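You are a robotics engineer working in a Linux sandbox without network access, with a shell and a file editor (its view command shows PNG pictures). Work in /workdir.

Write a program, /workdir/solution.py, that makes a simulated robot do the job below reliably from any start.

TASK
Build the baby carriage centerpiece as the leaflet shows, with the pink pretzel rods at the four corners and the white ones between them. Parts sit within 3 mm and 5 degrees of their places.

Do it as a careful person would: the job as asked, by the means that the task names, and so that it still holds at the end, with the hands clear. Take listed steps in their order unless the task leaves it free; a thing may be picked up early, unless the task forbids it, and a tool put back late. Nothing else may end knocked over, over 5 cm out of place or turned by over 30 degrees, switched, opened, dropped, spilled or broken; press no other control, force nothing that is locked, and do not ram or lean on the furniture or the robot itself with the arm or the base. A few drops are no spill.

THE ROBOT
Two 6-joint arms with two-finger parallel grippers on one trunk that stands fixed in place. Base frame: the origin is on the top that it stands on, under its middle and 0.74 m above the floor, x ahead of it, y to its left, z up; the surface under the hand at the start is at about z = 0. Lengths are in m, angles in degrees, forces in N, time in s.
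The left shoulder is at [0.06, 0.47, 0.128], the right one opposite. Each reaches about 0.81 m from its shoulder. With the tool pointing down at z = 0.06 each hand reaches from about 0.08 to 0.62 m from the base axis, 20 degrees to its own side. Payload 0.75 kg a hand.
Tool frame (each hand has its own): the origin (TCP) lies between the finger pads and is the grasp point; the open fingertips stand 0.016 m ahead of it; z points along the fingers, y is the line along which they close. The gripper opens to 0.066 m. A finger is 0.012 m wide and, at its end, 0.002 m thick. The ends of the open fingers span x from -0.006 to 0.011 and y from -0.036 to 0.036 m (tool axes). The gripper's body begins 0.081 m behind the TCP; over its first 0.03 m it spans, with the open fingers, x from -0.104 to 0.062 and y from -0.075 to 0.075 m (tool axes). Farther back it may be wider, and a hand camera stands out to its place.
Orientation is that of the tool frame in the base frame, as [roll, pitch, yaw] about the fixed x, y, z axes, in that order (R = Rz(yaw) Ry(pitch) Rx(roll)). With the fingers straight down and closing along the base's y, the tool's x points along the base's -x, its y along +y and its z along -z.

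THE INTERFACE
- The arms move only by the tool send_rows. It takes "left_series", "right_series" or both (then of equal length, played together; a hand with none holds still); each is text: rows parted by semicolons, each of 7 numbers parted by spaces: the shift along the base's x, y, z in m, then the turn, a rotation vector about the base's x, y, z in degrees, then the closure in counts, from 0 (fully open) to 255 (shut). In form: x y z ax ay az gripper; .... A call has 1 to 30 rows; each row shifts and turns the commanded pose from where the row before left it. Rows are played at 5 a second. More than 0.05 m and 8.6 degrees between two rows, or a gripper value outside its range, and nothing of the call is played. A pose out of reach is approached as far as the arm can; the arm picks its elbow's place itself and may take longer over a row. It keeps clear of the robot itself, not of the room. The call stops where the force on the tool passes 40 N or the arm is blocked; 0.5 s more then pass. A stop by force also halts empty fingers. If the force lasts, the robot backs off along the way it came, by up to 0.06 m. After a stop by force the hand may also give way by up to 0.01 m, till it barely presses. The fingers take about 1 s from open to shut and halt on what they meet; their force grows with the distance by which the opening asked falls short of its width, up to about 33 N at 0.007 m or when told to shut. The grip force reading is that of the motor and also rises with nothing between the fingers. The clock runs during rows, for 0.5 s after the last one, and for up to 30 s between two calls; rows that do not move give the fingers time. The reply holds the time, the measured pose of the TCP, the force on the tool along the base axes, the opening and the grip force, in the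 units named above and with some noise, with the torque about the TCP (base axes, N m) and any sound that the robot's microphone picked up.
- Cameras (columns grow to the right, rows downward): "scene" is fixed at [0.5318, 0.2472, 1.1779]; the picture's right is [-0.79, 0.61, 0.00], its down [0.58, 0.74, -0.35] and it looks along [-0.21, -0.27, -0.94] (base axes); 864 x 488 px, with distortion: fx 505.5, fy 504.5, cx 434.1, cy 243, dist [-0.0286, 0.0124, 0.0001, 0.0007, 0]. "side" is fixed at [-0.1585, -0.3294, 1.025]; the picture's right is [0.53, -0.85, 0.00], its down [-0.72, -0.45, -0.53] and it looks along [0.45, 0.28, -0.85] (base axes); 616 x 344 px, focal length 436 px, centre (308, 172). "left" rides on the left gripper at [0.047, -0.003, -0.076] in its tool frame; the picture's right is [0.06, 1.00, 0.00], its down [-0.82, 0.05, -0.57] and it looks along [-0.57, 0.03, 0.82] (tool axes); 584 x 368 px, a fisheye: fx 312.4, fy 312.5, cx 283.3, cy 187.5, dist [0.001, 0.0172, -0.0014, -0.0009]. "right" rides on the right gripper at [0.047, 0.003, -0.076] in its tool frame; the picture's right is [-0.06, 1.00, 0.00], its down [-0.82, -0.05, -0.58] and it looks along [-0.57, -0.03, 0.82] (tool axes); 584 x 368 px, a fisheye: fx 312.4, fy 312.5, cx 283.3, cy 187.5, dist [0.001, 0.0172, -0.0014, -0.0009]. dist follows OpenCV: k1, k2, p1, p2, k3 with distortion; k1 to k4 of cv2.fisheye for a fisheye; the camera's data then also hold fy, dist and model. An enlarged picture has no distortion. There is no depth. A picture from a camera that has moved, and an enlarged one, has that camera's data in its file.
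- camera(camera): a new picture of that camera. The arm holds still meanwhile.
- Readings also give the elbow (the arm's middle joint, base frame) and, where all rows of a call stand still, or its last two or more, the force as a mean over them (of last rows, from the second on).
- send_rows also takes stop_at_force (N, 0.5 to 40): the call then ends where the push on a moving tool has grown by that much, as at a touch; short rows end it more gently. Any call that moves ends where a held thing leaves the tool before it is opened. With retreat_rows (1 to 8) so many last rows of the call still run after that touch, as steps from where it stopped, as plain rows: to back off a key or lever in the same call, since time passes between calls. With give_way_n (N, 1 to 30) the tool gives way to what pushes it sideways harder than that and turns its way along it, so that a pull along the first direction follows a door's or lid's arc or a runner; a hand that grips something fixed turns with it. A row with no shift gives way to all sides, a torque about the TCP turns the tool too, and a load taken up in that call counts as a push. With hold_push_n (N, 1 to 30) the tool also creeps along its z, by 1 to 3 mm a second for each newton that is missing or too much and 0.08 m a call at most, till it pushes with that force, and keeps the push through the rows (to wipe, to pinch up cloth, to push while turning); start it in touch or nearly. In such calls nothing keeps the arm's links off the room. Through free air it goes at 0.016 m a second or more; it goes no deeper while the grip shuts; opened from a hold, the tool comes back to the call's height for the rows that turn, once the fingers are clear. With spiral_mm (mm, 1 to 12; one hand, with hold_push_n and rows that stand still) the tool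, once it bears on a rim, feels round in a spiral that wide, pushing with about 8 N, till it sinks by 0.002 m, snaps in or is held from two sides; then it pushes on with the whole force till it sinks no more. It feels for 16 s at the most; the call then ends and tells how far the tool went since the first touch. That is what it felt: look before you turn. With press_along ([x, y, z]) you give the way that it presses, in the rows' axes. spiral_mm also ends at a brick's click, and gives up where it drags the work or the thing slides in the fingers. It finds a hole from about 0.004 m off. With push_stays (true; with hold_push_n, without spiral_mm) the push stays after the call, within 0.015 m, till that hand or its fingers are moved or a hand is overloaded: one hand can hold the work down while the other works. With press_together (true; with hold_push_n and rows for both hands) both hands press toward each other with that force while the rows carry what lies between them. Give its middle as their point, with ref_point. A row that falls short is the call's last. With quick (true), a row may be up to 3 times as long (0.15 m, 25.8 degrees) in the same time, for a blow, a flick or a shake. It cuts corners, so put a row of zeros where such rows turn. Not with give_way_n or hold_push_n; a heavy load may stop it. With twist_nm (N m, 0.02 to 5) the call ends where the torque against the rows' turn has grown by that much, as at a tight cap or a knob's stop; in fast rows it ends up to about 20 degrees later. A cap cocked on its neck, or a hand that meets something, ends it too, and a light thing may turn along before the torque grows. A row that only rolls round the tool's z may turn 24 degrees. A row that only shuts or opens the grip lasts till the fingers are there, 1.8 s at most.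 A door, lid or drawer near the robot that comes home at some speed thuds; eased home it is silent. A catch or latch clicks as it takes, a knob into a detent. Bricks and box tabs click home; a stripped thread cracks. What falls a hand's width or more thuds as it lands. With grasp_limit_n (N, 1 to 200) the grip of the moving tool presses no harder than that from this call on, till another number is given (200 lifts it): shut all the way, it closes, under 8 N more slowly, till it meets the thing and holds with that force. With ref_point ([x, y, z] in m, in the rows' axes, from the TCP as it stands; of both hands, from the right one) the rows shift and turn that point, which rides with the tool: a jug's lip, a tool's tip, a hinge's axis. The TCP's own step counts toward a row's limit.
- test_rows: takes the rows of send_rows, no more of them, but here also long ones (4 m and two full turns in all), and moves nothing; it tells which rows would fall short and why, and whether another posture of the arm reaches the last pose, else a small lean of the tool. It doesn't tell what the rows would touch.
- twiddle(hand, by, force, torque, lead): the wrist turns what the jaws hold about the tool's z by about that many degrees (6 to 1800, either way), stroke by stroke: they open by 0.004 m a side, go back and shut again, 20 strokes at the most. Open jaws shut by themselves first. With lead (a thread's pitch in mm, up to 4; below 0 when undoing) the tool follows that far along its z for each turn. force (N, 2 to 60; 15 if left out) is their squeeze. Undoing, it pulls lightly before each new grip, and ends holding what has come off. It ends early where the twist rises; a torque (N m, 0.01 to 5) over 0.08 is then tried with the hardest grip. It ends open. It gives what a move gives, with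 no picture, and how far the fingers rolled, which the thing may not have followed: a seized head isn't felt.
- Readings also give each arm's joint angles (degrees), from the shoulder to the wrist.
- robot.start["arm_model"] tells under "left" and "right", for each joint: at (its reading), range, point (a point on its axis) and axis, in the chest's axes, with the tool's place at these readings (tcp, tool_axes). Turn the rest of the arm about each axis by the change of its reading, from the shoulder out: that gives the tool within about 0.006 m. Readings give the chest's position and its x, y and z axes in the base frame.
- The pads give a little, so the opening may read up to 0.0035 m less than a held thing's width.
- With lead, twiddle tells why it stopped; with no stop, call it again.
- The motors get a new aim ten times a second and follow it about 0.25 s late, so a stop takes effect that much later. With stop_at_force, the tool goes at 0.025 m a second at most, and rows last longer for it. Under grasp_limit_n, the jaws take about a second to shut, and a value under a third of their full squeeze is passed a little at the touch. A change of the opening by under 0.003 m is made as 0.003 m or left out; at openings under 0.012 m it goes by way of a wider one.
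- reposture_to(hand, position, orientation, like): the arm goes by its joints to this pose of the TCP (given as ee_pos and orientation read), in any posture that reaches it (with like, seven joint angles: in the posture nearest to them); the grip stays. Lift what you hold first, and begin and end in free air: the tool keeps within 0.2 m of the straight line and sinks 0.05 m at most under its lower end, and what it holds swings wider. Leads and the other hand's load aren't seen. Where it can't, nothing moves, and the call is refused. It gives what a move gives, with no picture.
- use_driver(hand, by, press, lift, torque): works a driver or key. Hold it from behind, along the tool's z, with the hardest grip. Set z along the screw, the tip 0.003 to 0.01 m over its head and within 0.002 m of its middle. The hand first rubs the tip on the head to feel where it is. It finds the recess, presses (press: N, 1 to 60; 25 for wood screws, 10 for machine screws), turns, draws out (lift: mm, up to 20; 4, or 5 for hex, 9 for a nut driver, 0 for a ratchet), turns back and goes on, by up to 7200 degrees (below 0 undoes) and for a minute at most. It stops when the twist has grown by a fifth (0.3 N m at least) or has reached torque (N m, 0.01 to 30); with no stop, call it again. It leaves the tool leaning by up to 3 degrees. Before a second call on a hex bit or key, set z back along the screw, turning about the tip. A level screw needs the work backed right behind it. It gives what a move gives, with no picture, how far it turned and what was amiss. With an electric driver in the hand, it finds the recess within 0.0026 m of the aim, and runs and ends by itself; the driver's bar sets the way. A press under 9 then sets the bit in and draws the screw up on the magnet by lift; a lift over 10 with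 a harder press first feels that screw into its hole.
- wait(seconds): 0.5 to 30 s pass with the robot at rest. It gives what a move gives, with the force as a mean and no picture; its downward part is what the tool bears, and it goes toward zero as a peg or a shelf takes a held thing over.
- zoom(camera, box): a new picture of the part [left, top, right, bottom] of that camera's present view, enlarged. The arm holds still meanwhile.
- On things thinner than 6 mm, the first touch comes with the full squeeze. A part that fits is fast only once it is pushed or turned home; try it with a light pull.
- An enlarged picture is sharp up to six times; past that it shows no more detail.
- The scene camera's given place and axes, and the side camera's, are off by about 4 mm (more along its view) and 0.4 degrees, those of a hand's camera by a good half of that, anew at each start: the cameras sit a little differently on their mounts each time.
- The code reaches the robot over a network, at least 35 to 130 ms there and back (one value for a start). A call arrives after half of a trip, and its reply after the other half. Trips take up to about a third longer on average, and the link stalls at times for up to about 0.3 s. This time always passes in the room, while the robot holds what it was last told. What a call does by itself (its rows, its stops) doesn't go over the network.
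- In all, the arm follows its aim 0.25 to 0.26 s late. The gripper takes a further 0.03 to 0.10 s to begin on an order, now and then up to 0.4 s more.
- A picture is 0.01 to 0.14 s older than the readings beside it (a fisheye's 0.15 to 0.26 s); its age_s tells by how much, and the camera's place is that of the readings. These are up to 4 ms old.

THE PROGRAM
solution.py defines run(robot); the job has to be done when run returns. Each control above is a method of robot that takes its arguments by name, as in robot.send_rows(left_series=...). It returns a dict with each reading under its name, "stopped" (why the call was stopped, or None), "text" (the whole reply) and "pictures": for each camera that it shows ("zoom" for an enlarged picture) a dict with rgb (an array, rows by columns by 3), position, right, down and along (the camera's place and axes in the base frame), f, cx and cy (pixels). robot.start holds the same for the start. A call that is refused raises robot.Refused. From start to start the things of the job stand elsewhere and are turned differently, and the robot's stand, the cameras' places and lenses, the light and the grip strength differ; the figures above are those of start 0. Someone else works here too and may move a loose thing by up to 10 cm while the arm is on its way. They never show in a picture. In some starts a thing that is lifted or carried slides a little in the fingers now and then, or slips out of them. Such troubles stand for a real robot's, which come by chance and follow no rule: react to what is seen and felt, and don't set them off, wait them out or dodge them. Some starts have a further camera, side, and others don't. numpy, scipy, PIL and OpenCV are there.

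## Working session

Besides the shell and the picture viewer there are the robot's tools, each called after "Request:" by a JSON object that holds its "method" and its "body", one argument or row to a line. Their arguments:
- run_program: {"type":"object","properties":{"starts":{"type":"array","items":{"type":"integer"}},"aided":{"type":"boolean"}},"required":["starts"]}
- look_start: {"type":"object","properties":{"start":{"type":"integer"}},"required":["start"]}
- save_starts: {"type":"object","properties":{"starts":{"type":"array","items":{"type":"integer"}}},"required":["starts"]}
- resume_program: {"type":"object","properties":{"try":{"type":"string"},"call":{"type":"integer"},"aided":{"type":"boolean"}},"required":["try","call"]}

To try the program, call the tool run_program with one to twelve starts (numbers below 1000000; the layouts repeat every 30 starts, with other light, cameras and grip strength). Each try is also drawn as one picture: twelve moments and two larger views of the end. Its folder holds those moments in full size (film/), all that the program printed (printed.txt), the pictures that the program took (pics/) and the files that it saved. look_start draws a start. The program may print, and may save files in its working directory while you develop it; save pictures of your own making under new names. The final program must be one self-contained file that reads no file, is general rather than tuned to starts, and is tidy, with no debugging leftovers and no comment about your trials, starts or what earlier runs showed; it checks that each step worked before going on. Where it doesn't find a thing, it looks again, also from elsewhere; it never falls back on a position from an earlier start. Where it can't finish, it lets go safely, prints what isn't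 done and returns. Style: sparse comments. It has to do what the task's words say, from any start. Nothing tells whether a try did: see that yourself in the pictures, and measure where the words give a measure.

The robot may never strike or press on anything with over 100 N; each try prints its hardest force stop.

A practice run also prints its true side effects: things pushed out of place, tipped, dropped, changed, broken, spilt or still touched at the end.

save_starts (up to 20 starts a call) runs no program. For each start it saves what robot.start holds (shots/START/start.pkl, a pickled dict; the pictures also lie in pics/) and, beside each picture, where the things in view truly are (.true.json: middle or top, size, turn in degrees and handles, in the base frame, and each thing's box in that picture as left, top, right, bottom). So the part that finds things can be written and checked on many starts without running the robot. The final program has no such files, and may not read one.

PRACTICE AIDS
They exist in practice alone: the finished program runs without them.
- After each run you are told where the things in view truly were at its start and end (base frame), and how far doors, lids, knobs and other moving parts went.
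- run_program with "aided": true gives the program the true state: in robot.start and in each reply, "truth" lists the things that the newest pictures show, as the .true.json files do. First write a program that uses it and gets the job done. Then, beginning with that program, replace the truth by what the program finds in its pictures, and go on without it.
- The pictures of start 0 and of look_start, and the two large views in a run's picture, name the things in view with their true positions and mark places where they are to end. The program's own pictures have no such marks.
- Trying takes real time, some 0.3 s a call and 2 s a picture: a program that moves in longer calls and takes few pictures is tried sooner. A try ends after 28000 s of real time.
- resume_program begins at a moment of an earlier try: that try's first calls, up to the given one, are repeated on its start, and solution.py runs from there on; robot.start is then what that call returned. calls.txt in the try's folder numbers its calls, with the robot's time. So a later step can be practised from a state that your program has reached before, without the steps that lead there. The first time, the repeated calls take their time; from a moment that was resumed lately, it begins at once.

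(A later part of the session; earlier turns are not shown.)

```bash
cd /workdir && cat src/e_belief.py src/f_arm.py src/g_plan.py
```

```text
# ---------------------------------------------------------------- one Kalman filter over all poses

def adjoint(T):
    R = T[:3, :3]
    A = np.zeros((6, 6))
    A[:3, :3] = A[3:, 3:] = R
    A[:3, 3:] = np.cross(T[:3, 3], R.T).T
    return A


def moved_cov(cov, T):
    """A covariance given in the frame T, seen from the frame in which T is given."""
    return adjoint(T) @ cov @ adjoint(T).T


class Belief:
    def __init__(self):
        self.P, self.frames = np.zeros((0, 0)), []

    def grow(self, frame, cov):
        self.P = block_diag(self.P, cov)
        self.frames.append(frame)
        return slice(len(self.P) - len(cov), len(self.P))

    def link(self, a, b):
        """How the state's errors move frame b relative to frame a, in b's axes."""
        return adjoint(inv(b.T)) @ (b.sensitivity() - (a.sensitivity() if a else 0))

    def doubt(self, a, b):
        H = self.link(a, b)
        return H @ self.P @ H.T

    def observe(self, a, b, info, pull):
        """Takes in a measurement of b relative to a, given in information form about the present estimate."""
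        def between():
            return inv(a.T) @ b.T if a else b.T

        H = self.link(a, b)
        PH = self.P @ H.T
        S = H @ PH
        gain = np.linalg.inv(np.eye(6) + info @ S)
        goal = between() @ twist(S @ gain @ pull)
        step = PH @ gain @ pull
        for _ in range(3):
            for frame in self.frames:
                frame.correct(step[frame.at])
            step = PH @ np.linalg.solve(S + 1e-10 * np.eye(6), untwist(inv(between()) @ goal))
        self.P = self.P - PH @ gain @ info @ PH.T
        self.P = (self.P + self.P.T) / 2


class Frame:
    """A pose relative to a parent frame, with its share of the filter's state."""

    def __init__(self, belief, parent, local, cov):
        self.belief, self.parent, self.local = belief, parent, local
        self.at = belief.grow(self, cov)

    @property
    def T(self):
        return self.parent.T @ self.local if self.parent else self.local

    def sensitivity(self):
        S = self.parent.sensitivity() if self.parent else np.zeros((6, len(self.belief.P)))
        S[:, self.at] = adjoint(self.T)
        return S

    def correct(self, step):
        self.local = self.local @ twist(step)

    def loosen(self, cov):
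        self.belief.P[self.at, self.at] += cov

    def reset(self, parent, local, cov):
        self.parent, self.local = parent, local
        self.belief.P[self.at] = self.belief.P[:, self.at] = 0
        self.loosen(cov)

    def attach(self, parent):
        H, P = self.belief.link(parent, self), self.belief.P
        self.parent, self.local = parent, inv(parent.T) @ self.T if parent else self.T
        P[self.at] = H @ P
        P[:, self.at] = P @ H.T

    def rides_on(self, other):
        return self is other or bool(self.parent) and self.parent.rides_on(other)


class Thing(Frame):
    def __init__(self, belief, kind, parent, local, cov):
        super().__init__(belief, parent, local, cov)
        self.kind, self.rest, self.origin = kind, np.eye(4), None
        self.seat, self.placed, self.home = None, None, False
        self.setbacks, self.shunned = 0, []

    @property
    def root(self):
        return self.parent.root if isinstance(self.parent, Thing) else self

    @property
    def steady(self):
        return self.kind in (CHASSIS, DECK, HOOD, *STOCK)

    def play(self):
        """How it may have moved unnoticed, as a covariance in its own frame."""
        if self.seat:
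            way = np.r_[self.local[:3, :3].T @ self.seat.way, 0, 0, 0]
            return spread(0.6, 0.6, 0.6, 2, 2, 2) + np.outer(way, way) * (4 * MM) ** 2
        if isinstance(self.parent, Thing):
            return spread(1.5, 1.5, 1, 3, 3, 3)
        if self.parent:
            return moved_cov(spread(5, 0.3, 5, 1.5, 8, 1.5), inv(self.local) @ pose(PAD))
        about = pose(self.kind.middle, self.rest[:3, :3].T)
        return moved_cov(spread(6, 6, 0.1, 0.05, 0.05, 3) if self.steady else spread(5, 5, 5, 7, 14, 5), about)


class Missing(Failed):
    def __init__(self, thing):
        super().__init__(f'the {thing.kind.name} is not where it was')
        self.thing = thing


class Dropped(Failed):
    def __init__(self, thing):
        super().__init__(f'the {thing.kind.name} slipped out of the fingers')
        self.thing = thing


# ---------------------------------------------------------------- the arms

def read_pose(reply, side):
    return pose(reply[side + '_ee_pos'], Rotation.from_euler('xyz', reply[side + '_orientation'], degrees=True).as_matrix())


def read_joints(reply, side):
    """Joint angles from the joint and the pose readings together, which is finer than either."""
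    q = np.array(reply[side + '_joint angles'])[[0, 1, 3, 4, 5, 6]] * DEG * SPIN[side]
    T, F = read_pose(reply, side), fk(side, q)
    weight = np.r_[[1 / 5e-5] * 3, [1 / (0.05 * DEG)] * 9]
    miss = np.r_[T[:3, 3] - F[:3, 3], rotvec(T[:3, :3] @ F[:3, :3].T), np.zeros(6)]
    return q + np.linalg.lstsq(np.r_[jacobian(side, q), np.eye(6)] * weight[:, None], miss * weight, rcond=None)[0]


def loads(side, q):
    """Rough gravity torques on the joints, in N m."""
    frames = chain(side, q)
    places = np.array([f[:3, 3] for f in frames])
    axes = np.array([f[:3, k] for f, k in zip(frames, (2, 1, 1, 2, 1, 2))])
    masses = [(1, 8.0, 0.3 * places[1] + 0.7 * places[2]), (2, 7.0, (places[2] + places[4]) / 2),
              (4, 7.0, 0.55 * places[4] + 0.45 * places[6])]
    return np.array([sum(w * axes[j] @ np.cross(c - places[j], -EZ) for last, w, c in masses if j <= last) for j in range(6)])


def friction(side, q):
    """Middle and half width of the band in which each joint may rest off its aim."""
    g = loads(side, q)
    middle = np.array([0, 0.2, 0, 0, 0, 0]) + np.array([0, 0.19, 0.12, 0.46, 0.46, 0]) * g
    half = np.array([0.14, 0.47, 0.48, 0.16, 0.22, 0.13]) + np.array([0, 0.09, 0, 0, 0, 0]) * np.abs(g)
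    return middle * DEG, half * DEG


class Arm(Frame):
    """An arm. Its state is the offset of the true joint angles from those read; its frame is the true tool frame."""

    def __init__(self, robot, belief, side):
        self.robot, self.side, self.parent, self.belief = robot, side, None, belief
        self.at = belief.grow(self, np.diag((np.array([1, 1.2, 1.2, 2.2, 2.5, 2.2]) * DEG) ** 2))
        self.offset, self.q, self.held, self.closure = np.zeros(6), read_joints(robot.start, side), None, 0
        self.width = self.hold = robot.start[side + '_gripper_width']
        self.limit = 200
        self.mount = inv(fk(side, self.q)) @ View(robot.start['pictures'][side]).T
        self.camera = Frame(belief, self, self.mount, spread(2, 2, 2.5, 0.25, 0.25, 0.25))
        self.command, self.aim, self.astray = None, None, True
        self.trim, self.trim_cov = np.zeros((6, 2)), np.tile(np.diag([0.08, 0.05]) ** 2 * DEG ** 2, (6, 1, 1))

    @property
    def joints(self):
        return self.q + self.offset

    @property
    def T(self):
        return fk(self.side, self.joints)

    def sensitivity(self):
        J = jacobian(self.side, self.joints)
        S = np.zeros((6, len(self.belief.P)))
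        S[:, self.at] = np.r_[J[:3] + np.cross(self.T[:3, 3], J[3:].T).T, J[3:]]
        return S

    def correct(self, step):
        self.offset = self.offset + step

    def note(self, q):
        travel = np.abs(q - self.q)
        share = np.minimum((travel + 0.2 * travel.max()) / 0.5, 1)
        self.loosen(np.diag((0.3 * DEG * share) ** 2 + (0.03 * DEG) ** 2 * np.minimum(travel / (0.3 * DEG), 1)))
        self.q = q

    def read(self, reply):
        self.note(read_joints(reply, self.side))
        self.width = reply[self.side + '_gripper_width']

    def band(self, q):
        middle, half = friction(self.side, q)
        return middle + self.trim[:, 0], np.maximum(half + self.trim[:, 1], 0.4 * half)

    def learn(self, lag, moved, way):
        """Updates each joint's band from how far it stayed off its aim after a move in free air."""
        middle, half = self.band(self.q)
        sweep = min(np.abs(moved[:3]).max() / 0.3, 1)
        self.trim_cov += np.diag([0.004 + 0.035 * sweep, 0.002 + 0.015 * sweep]) ** 2 * DEG ** 2
        miss = np.clip(lag - middle + way * half, -0.5 * DEG, 0.5 * DEG)
        for j in np.flatnonzero(way * (sweep < 0.15)):
            h, P = np.array([1, -way[j]]), self.trim_cov[j]
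            gain = P @ h / (h @ P @ h + (0.14 * DEG) ** 2)
            self.trim[j] += gain * miss[j]
            P -= np.outer(gain, h @ P)

    def resync(self):
        """Gives the arm an absolute aim; rows only ever add to it."""
        self.astray = False
        T = fk(self.side, self.q - self.band(self.q)[0])
        angles = np.round(Rotation.from_matrix(T[:3, :3]).as_euler('xyz', degrees=True), 1)
        self.command = pose(np.round(T[:3, 3], 4), Rotation.from_euler('xyz', angles, degrees=True).as_matrix())
        like = np.insert(self.q * SPIN[self.side], 2, 0) / DEG
        try:
            self.read(self.robot.reposture_to(hand=self.side, position=self.command[:3, 3].tolist(), orientation=angles.tolist(),
                                              like=like.round(1).tolist()))
        except self.robot.Refused:
            self.command = fk(self.side, self.q)
        self.aim = ik(self.side, self.command, self.q)

    def rows_to(self, aim):
        aim = np.r_[aim[:2], max(aim[2], 22 * DEG), aim[3:]]
        goal, rows = fk(self.side, aim), []
        distance, angle = gap(self.command, goal)
        for left in range(int(max(distance / 0.048, angle / (8.3 * DEG))) + 1, 0, -1):
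            T = blend(self.command, goal, 1 / left)
            step = np.round(T[:3, 3] - self.command[:3, 3], 4)
            spin = np.round(rotvec(T[:3, :3] @ self.command[:3, :3].T) / DEG, 1)
            self.command = pose(self.command[:3, 3] + step, rot(spin * DEG) @ self.command[:3, :3])
            rows.append(' '.join([f'{v:.4f}' for v in step] + [f'{v:.1f}' for v in spin] + [str(self.closure)]))
        self.aim = ik(self.side, self.command, aim)
        return rows

    def send(self, rows, **options):
        for i in range(0, len(rows), 30):
            try:
                reply = self.robot.send_rows(**{self.side + '_series': ';'.join(rows[i:i + 30])}, **options)
                self.read(reply)
            except self.robot.Refused as refusal:
                reply = {'stopped': f'refused: {refusal}'}
            if reply['stopped']:
                self.command, self.aim, self.astray = fk(self.side, self.q), self.q.copy(), True
                return reply['stopped']

    def still(self, count):
        return [f'0 0 0 0 0 0 {self.closure}'] * count

    def follow(self, path, free=True):
        """Moves through postures, leading each joint by its friction; returns why it was stopped, if it was."""
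        before, rows = self.q, []
        path = np.r_[[self.q], np.array(path) - self.offset]
        steps = np.diff(path, axis=0)
        ways = np.sign(steps) * (np.abs(steps).sum(0) > 0.02 * DEG)
        for q, way in zip(path, np.r_[ways[:1], ways]):
            middle, half = self.band(q)
            rows += self.rows_to(q - middle + way * half)
        lead = self.aim
        stopped = self.send(rows + self.still(2) + self.rows_to(path[-1] - middle))
        trace('log', 'move', self.side, before, path[-1], self.q, lead, ways[-1], self.trim.copy(), free, len(rows), bool(self.held))
        if free and not stopped:
            self.learn(self.q - lead, self.q - before, ways[-1])
        if self.held and (stopped or self.width < self.hold - 1.5 * MM) and self.shut(self.limit) < 1.2 * MM:
            raise Dropped(self.held)
        return stopped

    def glide(self, goal, step=0.012, free=True):
        path = tool_line(self.side, self.joints, goal, step)
        if path is None:
            raise Failed(f'a pose is out of the {self.side} arm\'s reach')
        return self.follow(path, free)

    def settle(self, goal, near=0.8 * MM, tries=3):
        for _ in range(tries):
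            distance, angle = gap(self.T, goal)
            if distance + 0.03 * angle < near or self.glide(goal):
                break

    def set_opening(self, width):
        self.closure = int(np.clip(round(255 * (1 - width / OPEN)), 0, 255))

    def open(self, width):
        self.set_opening(width)
        self.send(self.still(2))

    def shut(self, limit):
        self.closure, self.limit = 255, limit
        for _ in range(8):
            before = self.width
            self.send(self.still(3), grasp_limit_n=limit)
            if abs(self.width - before) < 0.5 * MM:
                break
        self.hold = self.width
        return self.width


# ---------------------------------------------------------------- planning

FURNITURE = mm(((-50, 50), (-50, 50), (0, 60)), ((-32, 32), (-32, 32), (0, 1100)), ((740, 1200), (-600, 600), (0, 150)),
               ((-50, 170), (360, 580), (0, 25)), ((-50, 170), (-580, -360), (0, 25)),
               ((-10, 130), (400, 540), (0, 170)), ((-10, 130), (-540, -400), (0, 170)))


def posture_cost(q):
    if q is None or (q < Q_LOW + 4 * DEG).any() or (q > Q_HIGH - 4 * DEG).any() or q[2] < 40 * DEG or q[4] < 15 * DEG:
        return np.inf
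    d = q / DEG
    over = np.array([(56 - d[2]) / 10, (d[2] - 150) / 15, (30 - d[4]) / 12, (d[4] - 112) / 8, (abs(d[3]) - 70) / 60,
                     (abs(d[5]) - 150) / 20, (-45 - d[1]) / 30])
    return (np.maximum(over, 0) ** 2).sum()


def arm_balls(side, q, hand):
    """Balls over the whole arm; hand holds those that ride with the tool."""
    frames = chain(side, q)
    elbow, wrist = frames[2][:3, 3], frames[4][:3, 3]
    links = [np.r_[elbow + s * (wrist - elbow), 0.045] for s in (0, 0.2, 0.4, 0.6, 0.8)]
    links += [np.r_[apply(frames[1], (0, y, UPPER)), 0.026] for y in (-0.02, 0.02)]
    return np.r_[np.c_[apply(frames[-1], hand[:, :3]), hand[:, 3]], links]


def carried(kind, in_hand):
    return np.c_[apply(in_hand, kind.points), np.zeros(len(kind.points))]


class Room:
    """Obstacles: the table, boxes for furniture and things, balls for another arm."""

    def __init__(self, things, balls=None):
        parts = [(FURNITURE, np.eye(4))] + [(kind.boxes, T) for kind, T in things]
        self.R = np.concatenate([[T[:3, :3]] * len(boxes) for boxes, T in parts])
        self.centre = np.concatenate([apply(T, boxes.mean(2)) for boxes, T in parts])
        self.half = np.concatenate([np.ptp(boxes, axis=2) / 2 for boxes, _ in parts])
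        self.extent = np.einsum('nij,nj->ni', np.abs(self.R), self.half)
        self.balls = balls

    def clearance(self, balls, enough=0.04, table=True):
        P, r = balls[:, :3], balls[:, 3]
        low, high = (P - r[:, None]).min(0) - enough, (P + r[:, None]).max(0) + enough
        least = min(enough, (P[:, 2] - r).min()) if table else enough
        near = ((self.centre + self.extent > low) & (self.centre - self.extent < high)).all(1)
        if near.any():
            d = np.abs((P - self.centre[near, None]) @ self.R[near]) - self.half[near, None]
            least = min(least, (np.sqrt((np.maximum(d, 0) ** 2).sum(2)) + np.minimum(d.max(2), 0) - r).min())
        if self.balls is not None:
            least = min(least, (cdist(P, self.balls[:, :3]) - r[:, None] - self.balls[:, 3]).min())
        return least


def joint_line(side, a, b, step=0.02):
    """Postures from a (left out) to b, about one step of the hand apart."""
    sweep = np.abs(b - a) @ (0.45, 0.45, 0.35, 0.2, 0.2, 0.15)
    return [a + s * (b - a) for s in np.linspace(0, 1, int(sweep / step) + 2)[1:]]


def tool_line(side, q, goal, step=0.01):
    """Postures along the straight line to a tool pose, or None if it leaves the arm's reach."""
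    start, path = fk(side, q), [q]
    distance, angle = gap(start, goal)
    for s in np.linspace(0, 1, int(max(distance, angle * 0.15) / step) + 2)[1:]:
        q = ik(side, blend(start, goal, s), path[-1])
        if q is None or (q < Q_LOW).any() or (q > Q_HIGH).any() or q[2] < 28 * DEG:
            return None
        path.append(q)
    return path[1:]


def route(side, start, goal, hand, room):
    """Corners of a free path in joint space; near its ends it may be as tight as they are."""
    def free(q):
        return room.clearance(arm_balls(side, q, hand))

    def ladder(q):
        """Ways straight up from a posture, each with its cost and the room at its top."""
        rungs, least = [q], free(q)
        need, found = min(least - 0.002, 0.02), []
        while least >= need and len(rungs) < 8:
            found.append((0.08 * len(rungs) + 40 * max(0.022 - least, 0), rungs, least - 0.002))
            q = ik(side, shift(z=0.025) @ fk(side, q), q)
            rungs, least = rungs + [q], free(q) if posture_cost(q) < np.inf else -np.inf
        return found

    def passable(up, vias, down, margin):
        ends = [(rungs[-1], least) for _, rungs, least in (up, down)]
        corners = [ends[0][0], *vias, ends[1][0]]
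        if any(free(q) < margin for q in vias):
            return False
        line = [q for a, b in zip(corners, corners[1:]) for q in joint_line(side, a, b, 0.012)]
        return all(free(line[i]) > min([margin] + [least + 0.08 * np.abs(line[i] - q).max() for q, least in ends])
                   for i in sorted(range(len(line)), key=lambda i: (i % 8 != 3, i % 2)))

    pairs = sorted(((up, down) for up in ladder(start) for down in ladder(goal)), key=lambda p: p[0][0] + p[1][0])
    for up, down in pairs:
        if passable(up, [], down, 0.022):
            return up[1] + down[1][::-1]
    rng, paths = np.random.default_rng(0), []
    for k in range(1200):
        up, down = pairs[int(rng.uniform() ** 2 * len(pairs))]
        a, b = up[1][-1], down[1][-1]
        back, fold, pitch, swing = rng.uniform((0, -35, -25, -25), (50, 30, 25, 25)) * DEG * rng.uniform(0.15, 1)
        lift = np.array([swing * (k % 3 == 0), -back, fold, 0, back - fold + pitch * (k % 4 == 0), 0])
        shares = [(rng.uniform(),), (0, 1), np.sort(rng.uniform(size=2)), (0, 0.5, 1)][k % 7 % 4]
        vias = [a + np.clip(s + rng.normal(size=6) * 0.35 * (k % 5 > 1), 0, 1) * (b - a) + lift * rng.uniform(0, 1.5) for s in shares]
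        for q in vias:
            q[4] = np.clip(q[4], 20 * DEG, 120 * DEG)
        if all(posture_cost(q) < np.inf for q in vias):
            length = np.linalg.norm(np.diff([a, *vias, b], axis=0) * (1, 1, 1, 0.4, 0.4, 0.2), axis=1).sum()
            paths.append((length + up[0] + down[0], up, vias, down))
    for margin in (0.022, 0.012):
        for _, up, vias, down in sorted(paths, key=lambda p: p[0]):
            if passable(up, vias, down, margin):
                return up[1] + vias + down[1][::-1]
    return None


def viewpoints(side, mount, focus, distances, heights=(20, 35, 50, 65, 80)):
    """Postures, with their costs, from which the hand camera has the focus in the free part of its picture."""
    sight = unit((-0.3, 0, 1))
    base = tool_pose(mount[:3, 3], sight, EY)
    for distance in distances:
        for height in np.array(heights) * DEG:
            for bearing in np.arange(0, 360, 15) * DEG:
                out = np.r_[np.cos(height) * np.array([np.cos(bearing), np.sin(bearing)]), np.sin(height)]
                eye = tool_pose(focus + distance * out, -out, np.cross(EZ, out))
                for roll in np.array([0, 180, 60, -60, 120, -120]) * DEG:
                    q = ik(side, eye @ turn(EZ, roll) @ inv(base))
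                    if posture_cost(q) < 3:
                        yield posture_cost(q), q, eye[:3, 3]
```

```bash
cd /workdir && cat src/b_vision.py src/d_search.py; cat tmp/devhead.py; cat build.sh
```

```text
# ---------------------------------------------------------------- pictures

OPPONENTS = np.float32([[0.33, 1.6, 0.7], [0.34, -1.6, 0.7], [0.33, 0, -1.4]])


class View:
    """A picture and its camera; T is the camera's pose in whatever frame the caller works in."""

    def __init__(self, pic):
        self.rgb = np.asarray(pic['rgb'])
        u, _, vt = np.linalg.svd(np.c_[pic['right'], pic['down'], pic['along']])
        self.T = pose(pic['position'], u @ vt)
        self.f = float(pic['f'])
        self.focal = np.array([self.f, pic.get('fy', self.f)])
        self.centre = np.array([pic['cx'], pic['cy']]) - 0.5
        self.lens, self.dist = pic.get('model'), pic.get('dist')
        self.size = np.array(self.rgb.shape[1::-1])
        self.slopes = {}

    def pixels(self, P):
        C = (np.asarray(P, float).reshape(-1, 3) - self.T[:3, 3]) @ self.T[:3, :3]
        xy = C[:, :2] / np.maximum(C[:, 2:], 1e-4)
        r2 = (xy ** 2).sum(1, keepdims=True)
        if self.lens == 'fisheye':
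            xy = xy * fisheye_gain(r2, self.dist)
        elif self.lens:
            k1, k2, p1, p2, k3 = self.dist
            r2 = np.minimum(r2, 2.0)
            x, y = xy[:, :1], xy[:, 1:]
            xy = xy * (1 + r2 * (k1 + r2 * (k2 + r2 * k3))) + np.c_[
                2 * p1 * x * y + p2 * (r2 + 2 * x * x), p1 * (r2 + 2 * y * y) + 2 * p2 * x * y]
        return xy * self.focal + self.centre

    def inside(self, uv, margin=0):
        return ((uv > margin) & (uv < self.size - 1 - margin)).all(-1)

    @cached_property
    def glare(self):
        """1 where the picture is burnt out, so that no edge could show."""
        return cv2.erode((cv2.blur(self.rgb.min(2), (3, 3)) > 244).astype(np.uint8), np.ones((5, 5), np.uint8))

    def slope(self, blur):
        """Colour gradients, in units of what a faint edge gives."""
        if blur not in self.slopes:
            c = np.log(cv2.GaussianBlur(self.rgb.astype(np.float32), (0, 0), blur) + 24)
            c = c @ OPPONENTS * np.float32(blur + 0.5)
            self.slopes[blur] = [cv2.Sobel(c, -1, i, 1 - i, ksize=3, scale=1 / (8 * 0.016)) for i in (1, 0)]
        return self.slopes[blur]


def fisheye_gain(r2, dist):
    r = np.sqrt(r2) + 1e-9
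    t = np.arctan(r)
    return t * (1 + sum(k * t ** (2 * i + 2) for i, k in enumerate(dist))) / r


def sample(image, uv):
    uv = np.asarray(uv, np.float32)
    flat_uv = uv.reshape(-1, 2)
    padded = np.zeros((-(-len(flat_uv) // 1024) * 1024, 2), np.float32)
    padded[:len(flat_uv)] = flat_uv
    got = cv2.remap(image, padded.reshape(-1, 1024, 2), None, cv2.INTER_LINEAR, borderMode=cv2.BORDER_CONSTANT)
    return got.reshape(len(padded), -1)[:len(flat_uv)].reshape(uv.shape[:-1] + image.shape[2:])


# ---------------------------------------------------------------- solids

WOOD, DOWEL, WHITE, PINK, TEAL, DARK, BOARD, CRUST, COATING, FINGER, ROBOT = range(1, 12)


class Shape:
    """A union of convex solids, with the lines at which it may show an edge."""

    def __init__(self):
        self.hulls, self.tubes, self.lines, self.outlines = [], [], [], []

    def prism(self, corners, z0, z1, paint, T=np.eye(4), weight=1.0, creases=True):
        c = np.asarray(corners, float)
        d = np.roll(c, -1, 0) - c
        if (c[:, 0] * d[:, 1] - c[:, 1] * d[:, 0]).sum() < 0:
            return self.prism(c[::-1], z0, z1, paint, T, weight, creases)
        low, high = (apply(T, np.c_[c, np.full(len(c), z)]) for z in (z0, z1))
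        normals = np.r_[unit(np.c_[d[:, 1], -d[:, 0], np.zeros(len(c))]), [-EZ, EZ]] @ T[:3, :3].T
        self.hulls.append((normals, (normals * np.r_[low, low[:1], high[:1]]).sum(1), paint, np.r_[low, high]))
        if weight:
            for a, b in [(low, np.roll(low, -1, 0)), (high, np.roll(high, -1, 0))] + [(low, high)] * creases:
                self.lines += [(p, q, weight) for p, q in zip(a, b)]
        return self

    def box(self, x, y, z, paint, T=np.eye(4), weight=1.0):
        return self.prism([(x[0], y[0]), (x[1], y[0]), (x[1], y[1]), (x[0], y[1])], min(z), max(z), paint, T, weight)

    def frustum(self, low, high, paint, weight=1.0):
        """The solid between two matching rings of corners."""
        c = np.r_[low, high]
        planes = np.unique(ConvexHull(c).equations.round(7), axis=0)
        self.hulls.append((planes[:, :3], -planes[:, 3], paint, c))
        if weight:
            for a, b in ((low, np.roll(low, -1, 0)), (high, np.roll(high, -1, 0)), (low, high)):
                self.lines += [(p, q, weight) for p, q in zip(a, b)]
        return self

    def ring(self, centre, axis, r, weight=1.0):
        u = unit(np.cross(axis, EX if abs(axis[0]) < 0.9 else EY))
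        a = np.linspace(0, 2 * np.pi, 25 if r < 0.01 else 61)[:, None]
        r = r * (1 + a[1, 0] ** 2 / 12)
        p = np.asarray(centre) + r * (np.cos(a) * u + np.sin(a) * np.cross(axis, u))
        self.lines += [(s, e, weight) for s, e in zip(p, p[1:])]
        return self

    def tube(self, a, b, r, paint, weight=1.0, rings=(1, 1), r_end=None):
        a, b, r_end = np.asarray(a, float), np.asarray(b, float), r if r_end is None else r_end
        self.tubes.append((a, b, r, r_end, paint))
        if weight:
            self.outlines.append((a, b, r, r_end, weight))
        for end, radius, shown in zip((a, b), (r, r_end), rings):
            if shown and weight:
                self.ring(end, unit(b - a), radius, weight * shown)
        return self

    def hole(self, centre, axis, r, weight=1.0):
        centre = np.asarray(centre, float)
        self.tubes.append((centre - 2e-5 * axis, centre + 2e-5 * axis, r, r, DARK))
        return self.ring(centre, axis, r, weight)

    def add(self, other, T=np.eye(4), weight=1.0):
        R = T[:3, :3]
        self.hulls += [(n @ R.T, d + n @ R.T @ T[:3, 3], p, apply(T, c)) for n, d, p, c in other.hulls]
        self.tubes += [(apply(T, a), apply(T, b), r, e, p) for a, b, r, e, p in other.tubes]
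        if weight:
            self.lines += [(apply(T, a), apply(T, b), w * weight) for a, b, w in other.lines]
            self.outlines += [(apply(T, a), apply(T, b), r, e, w * weight) for a, b, r, e, w in other.outlines]
        return self

    def corners(self):
        pts = [c for _, _, _, c in self.hulls]
        for a, b, r, e, _ in self.tubes:
            pad = max(r, e) * np.sqrt(np.maximum(1 - unit(b - a) ** 2, 0))
            pts.append([a - pad, a + pad, b - pad, b + pad])
        return np.concatenate(pts)

    @cached_property
    def bounds(self):
        c = self.corners()
        middle = (c.min(0) + c.max(0)) / 2
        return middle, np.linalg.norm(c.max(0) - middle)

    def cast(self, eye, D):
        """Nearest hit of the unit rays D from eye: distance, paint and normal."""
        best, paint, normal = np.full(len(D), np.inf), np.zeros(len(D), int), np.zeros((len(D), 3))

        def near(centre, radius):
            c = centre - eye
            along = D @ c
            return np.flatnonzero((c @ c - along ** 2 < radius ** 2) & (along > -radius))

        def take(rows, hit, t, n, p):
            hit &= (t > 1e-4) & (t < best[rows])
            best[rows[hit]], paint[rows[hit]], normal[rows[hit]] = t[hit], p, n[hit]

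        with np.errstate(all='ignore'):
            for n, d, p, c in self.hulls:
                mid = c.mean(0)
                rows = near(mid, np.linalg.norm(c - mid, axis=1).max() * 1.01)
                if len(rows):
                    rate = D[rows] @ n.T
                    t = (d - n @ eye) / rate
                    enter = np.where(rate < 0, t, -np.inf)
                    t0 = enter.max(1)
                    take(rows, t0 <= np.where(rate >= 0, t, np.inf).min(1), t0, n[enter.argmax(1)], p)
            for a, b, r0, r1, p in self.tubes:
                length = np.linalg.norm(b - a)
                rows = near((a + b) / 2, np.hypot(length / 2, max(r0, r1)) * 1.01)
                if not len(rows):
                    continue
                k, o, d = (b - a) / length, eye - a, D[rows]
                oz, dz, taper = o @ k, d @ k, (r1 - r0) / length
                op, dp, ro = o - oz * k, d - dz[:, None] * k, r0 + taper * (o @ k)
                A, B = (dp ** 2).sum(1) - (taper * dz) ** 2, dp @ op - ro * taper * dz
                t = (-B - np.sqrt(B * B - A * (op @ op - ro * ro))) / A
                z = oz + t * dz
                take(rows, (z >= 0) & (z <= length), t, unit(unit(op + t[:, None] * dp) - taper * k), p)
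                for z, r, sign in ((0, r0, -1), (length, r1, 1)):
                    t = (z - oz) / dz
                    hit = (((op + t[:, None] * dp) ** 2).sum(1) <= r * r) & (sign * dz < 0)
                    take(rows, hit, t, np.tile(sign * k, (len(rows), 1)), p)
        return best, paint, normal

    def edge_points(self, eye, pitch):
        """Points on all lines and outlines, about pitch radians apart as seen from eye."""
        lines = list(self.lines)
        for a, b, r0, r1, w in self.outlines:
            length = np.linalg.norm(b - a)
            k = (b - a) / length
            z = (eye - a) @ k
            out = eye - a - z * k
            c = (r0 + (r1 - r0) / length * z) / max(np.linalg.norm(out), 1e-9)
            if abs(c) < 1:
                for sign in (1, -1):
                    n = c * unit(out) + sign * np.sqrt(1 - c * c) * np.cross(k, unit(out))
                    lines.append((a + r0 * n, b + r1 * n, w))
        A, B, W = (np.array(x) for x in zip(*lines))
        span = np.linalg.norm(unit(A - eye) - unit(B - eye), axis=1) / pitch
        marks = np.r_[0, np.cumsum(span)]
        at = np.arange(0.5, marks[-1])
        i = np.searchsorted(marks, at) - 1
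        return A[i] + ((at - marks[i]) / span[i])[:, None] * (B - A)[i], unit(B - A)[i], W[i]


def cast_all(things, eye, D):
    best, paint, normal = np.full(len(D), np.inf), np.zeros(len(D), int), np.zeros((len(D), 3))
    for shape, T in things:
        centre, radius = shape.bounds
        c = apply(T, centre) - eye
        rows = np.flatnonzero(c @ c - np.maximum(D @ c, 0) ** 2 < radius ** 2)
        if len(rows):
            t, p, n = shape.cast(apply(inv(T), eye), D[rows] @ T[:3, :3])
            hit = t < best[rows]
            best[rows[hit]], paint[rows[hit]], normal[rows[hit]] = t[hit], p[hit], n[hit] @ T[:3, :3].T
    return best, paint, normal


# ---------------------------------------------------------------- fitting shapes to edges

class Edges:
    """The visible edge points of a shape in one view."""

    def __init__(self, shape, T, view, others=(), step=5.0):
        eye = view.T[:3, 3]
        P, along, weight = shape.edge_points(apply(inv(T), eye), step / view.f)
        keep = view.inside(view.pixels(apply(T, P)), 4) & ((apply(T, P) - eye) @ view.T[:3, 2] > 0.01)
        P, along, weight = P[keep], along[keep], weight[keep]
        depth = np.linalg.norm(apply(T, P) - eye, axis=1)
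        ray = unit(apply(T, P) - eye)
        across = unit(np.cross(ray, along @ T[:3, :3].T))
        n, lean = len(P), max(0.8 / view.f, 0.0004)
        t, paint, normal = cast_all([(shape, T), *others], eye, unit(np.r_[ray + lean * across, ray - lean * across]))
        t, paint, normal = t.reshape(2, n), paint.reshape(2, n), normal.reshape(2, n, 3)
        slack = 0.0006 + depth * lean / np.maximum(np.abs((normal * ray).sum(2)), 0.08) * 2.4
        jump = np.abs(np.minimum(t[0], 9) - np.minimum(t[1], 9)) > slack.sum(0) + 0.002
        crease = (normal[0] * normal[1]).sum(1) < 0.8
        keep = (t > depth - slack).all(0) & (t < depth + slack).any(0) & (paint != ROBOT).all(0)
        keep &= (paint[0] != paint[1]) | jump | crease
        self.view, self.P, self.along, self.paint = view, P[keep], along[keep], paint[:, keep]
        self.across, self.depth = across[keep], depth[keep]
        self.weight = (weight * np.where(paint[0] != paint[1], 1.0, 0.6))[keep]
        self.place(T)

    def place(self, T):
        W = apply(T, self.P)
        self.uv = self.view.pixels(W)
        tangent = unit(self.view.pixels(W + 1e-4 * self.along @ T[:3, :3].T) - self.uv)
        self.normal = np.c_[-tangent[:, 1], tangent[:, 0]]
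        self.normal *= np.sign(((self.view.pixels(W + 1e-4 * self.across) - self.uv) * self.normal).sum(1))[:, None]
        g = np.stack([((self.view.pixels(W + 1e-5 * T[:3, k]) - self.uv) * self.normal).sum(1) for k in range(3)], 1) / 1e-5
        self.J = np.c_[g, np.cross(self.P, g)]

    def blur(self, cov):
        """How many pixels the edges may lie off, given the pose's covariance."""
        return 2 * np.percentile(np.sqrt(np.einsum('ij,jk,ik->i', self.J, cov, self.J)), 85)

    def strength(self, uv, blur, normal=None):
        """Edge strength across the model's edges at the pixels uv (points by places by 2)."""
        n = (self.normal if normal is None else normal)[:, None, None, :].astype(np.float32)
        gx, gy = (sample(g, uv) for g in self.view.slope(blur))
        across, along = gx * n[..., 0] + gy * n[..., 1], gx * n[..., 1] - gy * n[..., 0]
        g = np.sqrt(np.maximum((across ** 2).sum(2) - 3 * (along ** 2).sum(2), 0))
        return g * (1 - 0.9 * (np.einsum('ijk,ik->ij', across, CONTRAST[self.paint[0], self.paint[1]]) < 0))

    def peaks(self, reach, blur):
        """Offsets in pixels and merits of the best few edges along each point's normal."""
        stride = max(1.0, blur / 1.5)
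        d = np.arange(-np.ceil(reach / stride) - 1, np.ceil(reach / stride) + 2) * stride
        g = self.strength(self.uv[:, None] + d[None, :, None] * self.normal[:, None], blur)
        a, b, c = g[:, :-2], g[:, 1:-1], g[:, 2:]
        merit = np.where((b > a) & (b >= c), b * b / (b * b + 1), 0)
        offset = d[1:-1] + stride * 0.5 * (a - c) / np.minimum(a - 2 * b + c, -1e-6)
        top = np.argsort(-merit - 1e-3 * b * (merit > 0), axis=1)[:, :4]
        return np.take_along_axis(offset, top, 1), np.take_along_axis(merit, top, 1)


def contrast_table():
    """For each pair of paints, the colour direction (light, red, yellow) in which the first exceeds the second."""
    table = np.zeros((12, 12, 3), np.float32)
    rules = [(TEAL, (0, WOOD, DOWEL, WHITE, PINK, BOARD), (0, -1, 0)), (PINK, (WOOD, DOWEL, BOARD), (0, 0.5, -1)),
             (PINK, (WHITE,), (0, 1, 0)), (PINK, (0,), (0, 1, -1)), (WHITE, (0, DARK, BOARD), (1, 0, -0.3)),
             (WHITE, (DOWEL, CRUST, WOOD), (0, -0.3, -1)), (BOARD, (DARK,), (1, 0, 0)), (WOOD, (DOWEL,), (0, -1, 0))]
    for a, others, direction in rules:
        for b in others:
            table[a, b], table[b, a] = direction, np.negative(direction)
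    return table


CONTRAST = contrast_table()


class Fit:
    """A shape's pose, refined on the edges in some views; cov is that of the mean pose, in the shape's frame."""

    def __init__(self, shape, T, views, cov, others=(), reach=2 * MM, mean=None):
        self.T, mean = T, T if mean is None else mean
        prior = np.linalg.inv(cov)
        self.support, self.count = 0.0, 0
        for stage, part in enumerate((1.0, 0.45, 0.2, 0.0, 0.0)):
            if stage in (0, 2, 4):
                self.edges = [e for e in (Edges(shape, self.T, v, others) for v in views) if len(e.P) > 3]
            if not self.edges:
                return
            found = []
            for e in self.edges:
                e.place(self.T)
                scale = e.view.f / np.median(e.depth)
                px = np.clip(max(part * reach, 0.5 * MM) * scale, 2.5, 40)
                found.append((*e.peaks(px * 1.3, 1.0 if px < 12 else 2.0), np.full(len(e.P), px), e.view.f / e.depth))
            offset, merit, px, scale = (np.concatenate(x) for x in zip(*found))
            J, weight = (np.concatenate([getattr(e, k) for e in self.edges]) for k in ('J', 'weight'))
            x, drift = np.zeros(6), untwist(inv(mean) @ self.T)
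            for width in (0.6, 0.45, 0.35, 0.28, 0.28):
                sigma = (px * width)[:, None]
                vote = merit * np.exp(-0.5 * ((offset - (J @ x)[:, None]) / sigma) ** 2)
                total = vote.sum(1)
                trust, seen = weight * total / (total + 0.25), (vote * offset).sum(1) / (total + 1e-9)
                w = trust / (sigma[:, 0] ** 2 * 4)
                x = np.linalg.solve(J.T @ (J * w[:, None]) + prior, J.T @ (w * seen) - prior @ drift)
            self.T = self.T @ twist(x)
        hit = (merit * np.exp(-0.5 * ((offset - (J @ x)[:, None]) / np.maximum(1.2, 0.2 * MM * scale[:, None])) ** 2)).max(1)
        weight = weight * (1 - 0.75 * np.concatenate([sample(e.view.glare, e.uv) for e in self.edges]))
        self.count, self.support = len(J), float(hit @ weight / weight.sum())
        # Neighbouring points share their errors, so all of them count as a few dozen only.
        w = trust / (0.4 ** 2 + (0.00012 * scale) ** 2) * 30 / (trust.sum() + 120)
        self.info = J.T @ (J * w[:, None])
        self.pull = J.T @ (w * (seen + J @ drift))


def spread(*sigmas):
    """Covariance from three sigmas in mm and three in degrees."""
    return np.diag((np.array(sigmas, float) * np.r_[[MM] * 3, [DEG] * 3]) ** 2)


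def shift_search(shape, T, view, reach, others=(), count=1):
    """The poses, turned about the camera by up to reach pixels, at which most edges are found, with their scores."""
    e = Edges(shape, T, view, others, step=9.0)
    if len(e.P) < 8:
        return []
    stride = max(1.5, reach / 16)
    grid = np.arange(-reach, reach + 0.1, stride)
    d = np.stack(np.meshgrid(grid, grid), -1).reshape(-1, 2)
    rows = np.linspace(0, len(e.P) - 1, min(len(e.P), 300)).astype(int)
    e.paint, normal = e.paint[:, rows], e.normal[rows]
    g = e.strength(e.uv[rows, None] + d[None], float(np.clip(round(stride * 0.7), 1, 4)), normal) ** 2
    score = (e.weight[rows] @ (g / (g + 2))).reshape(len(grid), -1) / (e.weight[rows].sum() + 5)
    tops = np.flatnonzero(score == ndimage.maximum_filter(score, 3))
    centre, eye = apply(T, e.P.mean(0)), view.T[:3, 3]
    axes = view.T[:3, :2].T
    rate = np.stack([view.pixels(centre + np.cross(a, centre - eye) * 1e-4)[0] - view.pixels(centre)[0] for a in axes], 1) / 1e-4
    best = tops[np.argsort(-score.flat[tops])[:count]]
    return [(score.flat[k], pose(eye, rot(np.linalg.solve(rate, d[k]) @ axes)) @ pose(-eye) @ T) for k in best]


# ---------------------------------------------------------------- searching a picture for things on the table

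CELL, LEVEL = 0.0025, 0.008
TINTS = {TEAL: (0, -1, 0), PINK: (0, 0.45, -0.8), WHITE: (0.6, 0, -0.4)}


class Template:
    """Edge and colour samples of a shape as seen from above."""

    def __init__(self, shape):
        centre, radius = shape.bounds
        self.centre, self.radius = np.r_[centre[:2], 0], np.linalg.norm((shape.corners() - centre)[:, :2], axis=1).max()
        eye = self.centre + (0.001, 0.002, 3.0)
        view = View(dict(rgb=np.zeros((1600, 1600, 3), np.uint8), position=eye, right=EX, down=-EY, along=-EZ, f=8000, cx=800, cy=800))
        e = Edges(shape, np.eye(4), view, step=8)
        rows = np.flatnonzero(np.abs(e.along[:, 2]) < 0.9)
        rows = rows[np.unique(np.linspace(0, len(rows) - 1, 110).astype(int))]
        self.edges = [(p - self.centre, np.arctan2(n[1], n[0]), tuple(CONTRAST[a, b]))
                      for p, n, a, b in zip(e.P[rows], e.across[rows], *e.paint[:, rows])]
        spots = self.centre + np.c_[np.random.default_rng(0).uniform(-radius, radius, (6000, 2)), np.zeros(6000)]
        t, paint, _ = shape.cast(eye, unit(spots - eye))
        hits = eye + unit(spots - eye) * np.minimum(t, 9)[:, None] - self.centre
        self.spots = [(hits[i], p) for p in TINTS for i in np.flatnonzero(paint == p)[:min(24, (paint == p).sum() // 3)]]


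class Ground:
    """A picture laid out on level planes over a patch of the table."""

    def __init__(self, view, low, high):
        self.view, self.eye, self.low, self.high = view, view.T, low, high
        c = np.log(view.rgb.astype(np.float32) + 24) @ OPPONENTS
        self.colours = cv2.GaussianBlur(c, (0, 0), max(0.5, 0.4 * CELL * view.f / max(view.T[2, 3], 0.2)))

    def plane(self, xs, ys, z):
        """The colours on a plane, and their gradients."""
        X, Y = np.meshgrid(xs, ys, indexing='ij')
        self.view.T = self.eye
        uv = self.view.pixels(np.c_[X.ravel(), Y.ravel(), np.full(X.size, z)]).reshape(X.shape + (2,))
        c = cv2.remap(self.colours, uv.astype(np.float32), None, cv2.INTER_LINEAR, borderMode=cv2.BORDER_REPLICATE)
        seen = self.view.inside(uv, 1)
        gx, gy = (cv2.Sobel(c, -1, i, 1 - i, ksize=3, scale=1 / (8 * 0.03)) * seen[..., None] for i in (0, 1))
        return (c - np.median(c[seen][::7], 0) if seen.any() else c) * seen[..., None], gx, gy

    @staticmethod
    def edge_map(gx, gy, sector, contrast):
        c, s = float(np.cos(sector * np.pi / 12)), float(np.sin(sector * np.pi / 12))
        across, along = gx * c + gy * s, gx * s - gy * c
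        g = np.maximum(cv2.transform(across * across - 3 * along * along, np.ones((1, 3))), 0)
        if any(contrast):
            g *= cv2.transform(across, np.array([contrast], float)) > 0
        return cv2.dilate((g / (g + 2) * 255).astype(np.uint8), np.ones((2, 2), np.uint8))

    def search(self, template, count):
        """The best few poses on the table, each with a score from 0 to 1."""
        m, found = int(template.radius / CELL) + 2, []
        xs, ys = (np.arange(a - m * CELL, b + m * CELL, CELL) for a, b in zip(self.low, self.high))
        nx, ny = len(xs) - 2 * m, len(ys) - 2 * m
        yaws = np.linspace(0, 2 * np.pi, int(np.clip(template.radius / CELL * 3.2, 36, 150)), endpoint=False)
        scores = np.zeros((len(yaws), nx, ny), np.uint16)

        def vote(k, p, layer):
            i, j = m + np.round(rot(EZ * yaws[k])[:2] @ p / CELL).astype(int)
            scores[k] += layer[i:i + nx, j:j + ny]

        for level in {round(p[2] / LEVEL) for p, *_ in template.edges + template.spots}:
            (colours, gx, gy), maps = self.plane(xs, ys, level * LEVEL), {}
            for p, angle, contrast in [e for e in template.edges if round(e[0][2] / LEVEL) == level]:
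                for k, yaw in enumerate(yaws):
                    key = round((angle + yaw) / np.pi * 12) % (24 if any(contrast) else 12), contrast
                    if key not in maps:
                        maps[key] = self.edge_map(gx, gy, *key)
                    vote(k, p, maps[key])
            for p, paint in [s for s in template.spots if round(s[0][2] / LEVEL) == level]:
                if paint not in maps:
                    maps[paint] = (np.clip(colours @ np.float32(TINTS[paint]) / 0.4, 0, 1) * 255).astype(np.uint8)
                for k in range(len(yaws)):
                    vote(k, p, maps[paint])
        for _ in range(count):
            k, i, j = np.unravel_index(scores.argmax(), scores.shape)
            T = flat(xs[i + m], ys[j + m], yaws[k]) @ pose(-template.centre)
            found.append((scores[k, i, j] / (255 * len(template.edges + template.spots)), T))
            near = (k + np.arange(-(len(yaws) // 14), len(yaws) // 14 + 1)) % len(yaws)
            scores[near, max(i - 6, 0):i + 7, max(j - 6, 0):j + 7] = 0
        return found


# ================= development only
import pickle, time, os
LOG = []; OUT = open('trace.txt', 'w', buffering=1)
class Spy:
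    def __init__(s, robot): s.robot, s.start, s.Refused, s.n, s.clock = robot, robot.start, robot.Refused, 0, 0
    def __getattr__(s, name):
        def call(**kw):
            s.n += 1
            r = getattr(s.robot, name)(**kw)
            s.clock = r.get('clock', s.clock)
            LOG.append(('call', s.n, name, kw, {k: v for k, v in r.items() if k != 'pictures'}))
            if r.get('stopped'): print(s.n, 'STOPPED', r['stopped'][:90], file=OUT)
            return r
        return call
SPY = [None]; WORLD = [None]
def trace(what, *a):
    n = SPY[0].n
    if what in ('fit', 'locate'):
        view, thing, fit, shape, others, blur = a
        w = WORLD[0]
        LOG.append((what, n, dict(cam=view.name, camT=view.T.copy(), kind=getattr(thing, 'kind', thing).name, idx=w.things.index(thing) if what == 'fit' else -1,
            prior=thing.T.copy() if what == 'fit' else None, T=fit.T, support=fit.support, count=fit.count, blur=blur, info=getattr(fit, 'info', None), pull=getattr(fit, 'pull', None),
            things=[(t.kind.name, t.T.astype(np.float32)) for t in w.things],
            arms={k: (x.q.copy(), x.offset.copy(), x.width, x.camera.local.copy()) for k, x in w.arms.items()})))
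    elif what == 'log':
        LOG.append((a[0], n, a[1:]))
    else:
        with np.printoptions(precision=2, suppress=True, linewidth=200):
            print(n, f'{SPY[0].clock:.0f}s', what, *[round(x, 2) if isinstance(x, float) else x for x in a], file=OUT)
_init = World.__init__
def _init2(self, robot):
    WORLD[0] = self; _init(self, robot)
World.__init__ = _init2
_read = Arm.read
def _read2(self, reply):
    before = self.q.copy(); _read(self, reply)
    LOG.append(('arm', SPY[0].n, self.side, before, self.q.copy(), None if self.aim is None else self.aim.copy(), self.held.kind.name if self.held else None))
Arm.read = _read2
main = run
def run(robot):
    SPY[0] = Spy(robot); t0 = time.time()
    try: main(SPY[0])
    finally:
        pickle.dump(LOG, open('log.pkl', 'wb')); print(f'real {time.time()-t0:.0f}s cpu {time.process_time():.0f}s calls {SPY[0].n}')
#!/bin/bash
# ./build.sh [experiment file]: dev build; ./build.sh final: clean build
cd /workdir
if [ "$1" = final ]; then python3 finalize.py; else cat src/*.py tmp/devhead.py $1 > solution.py; fi
python3 -c "import ast;ast.parse(open('/workdir/solution.py').read())" && wc -l solution.py
```

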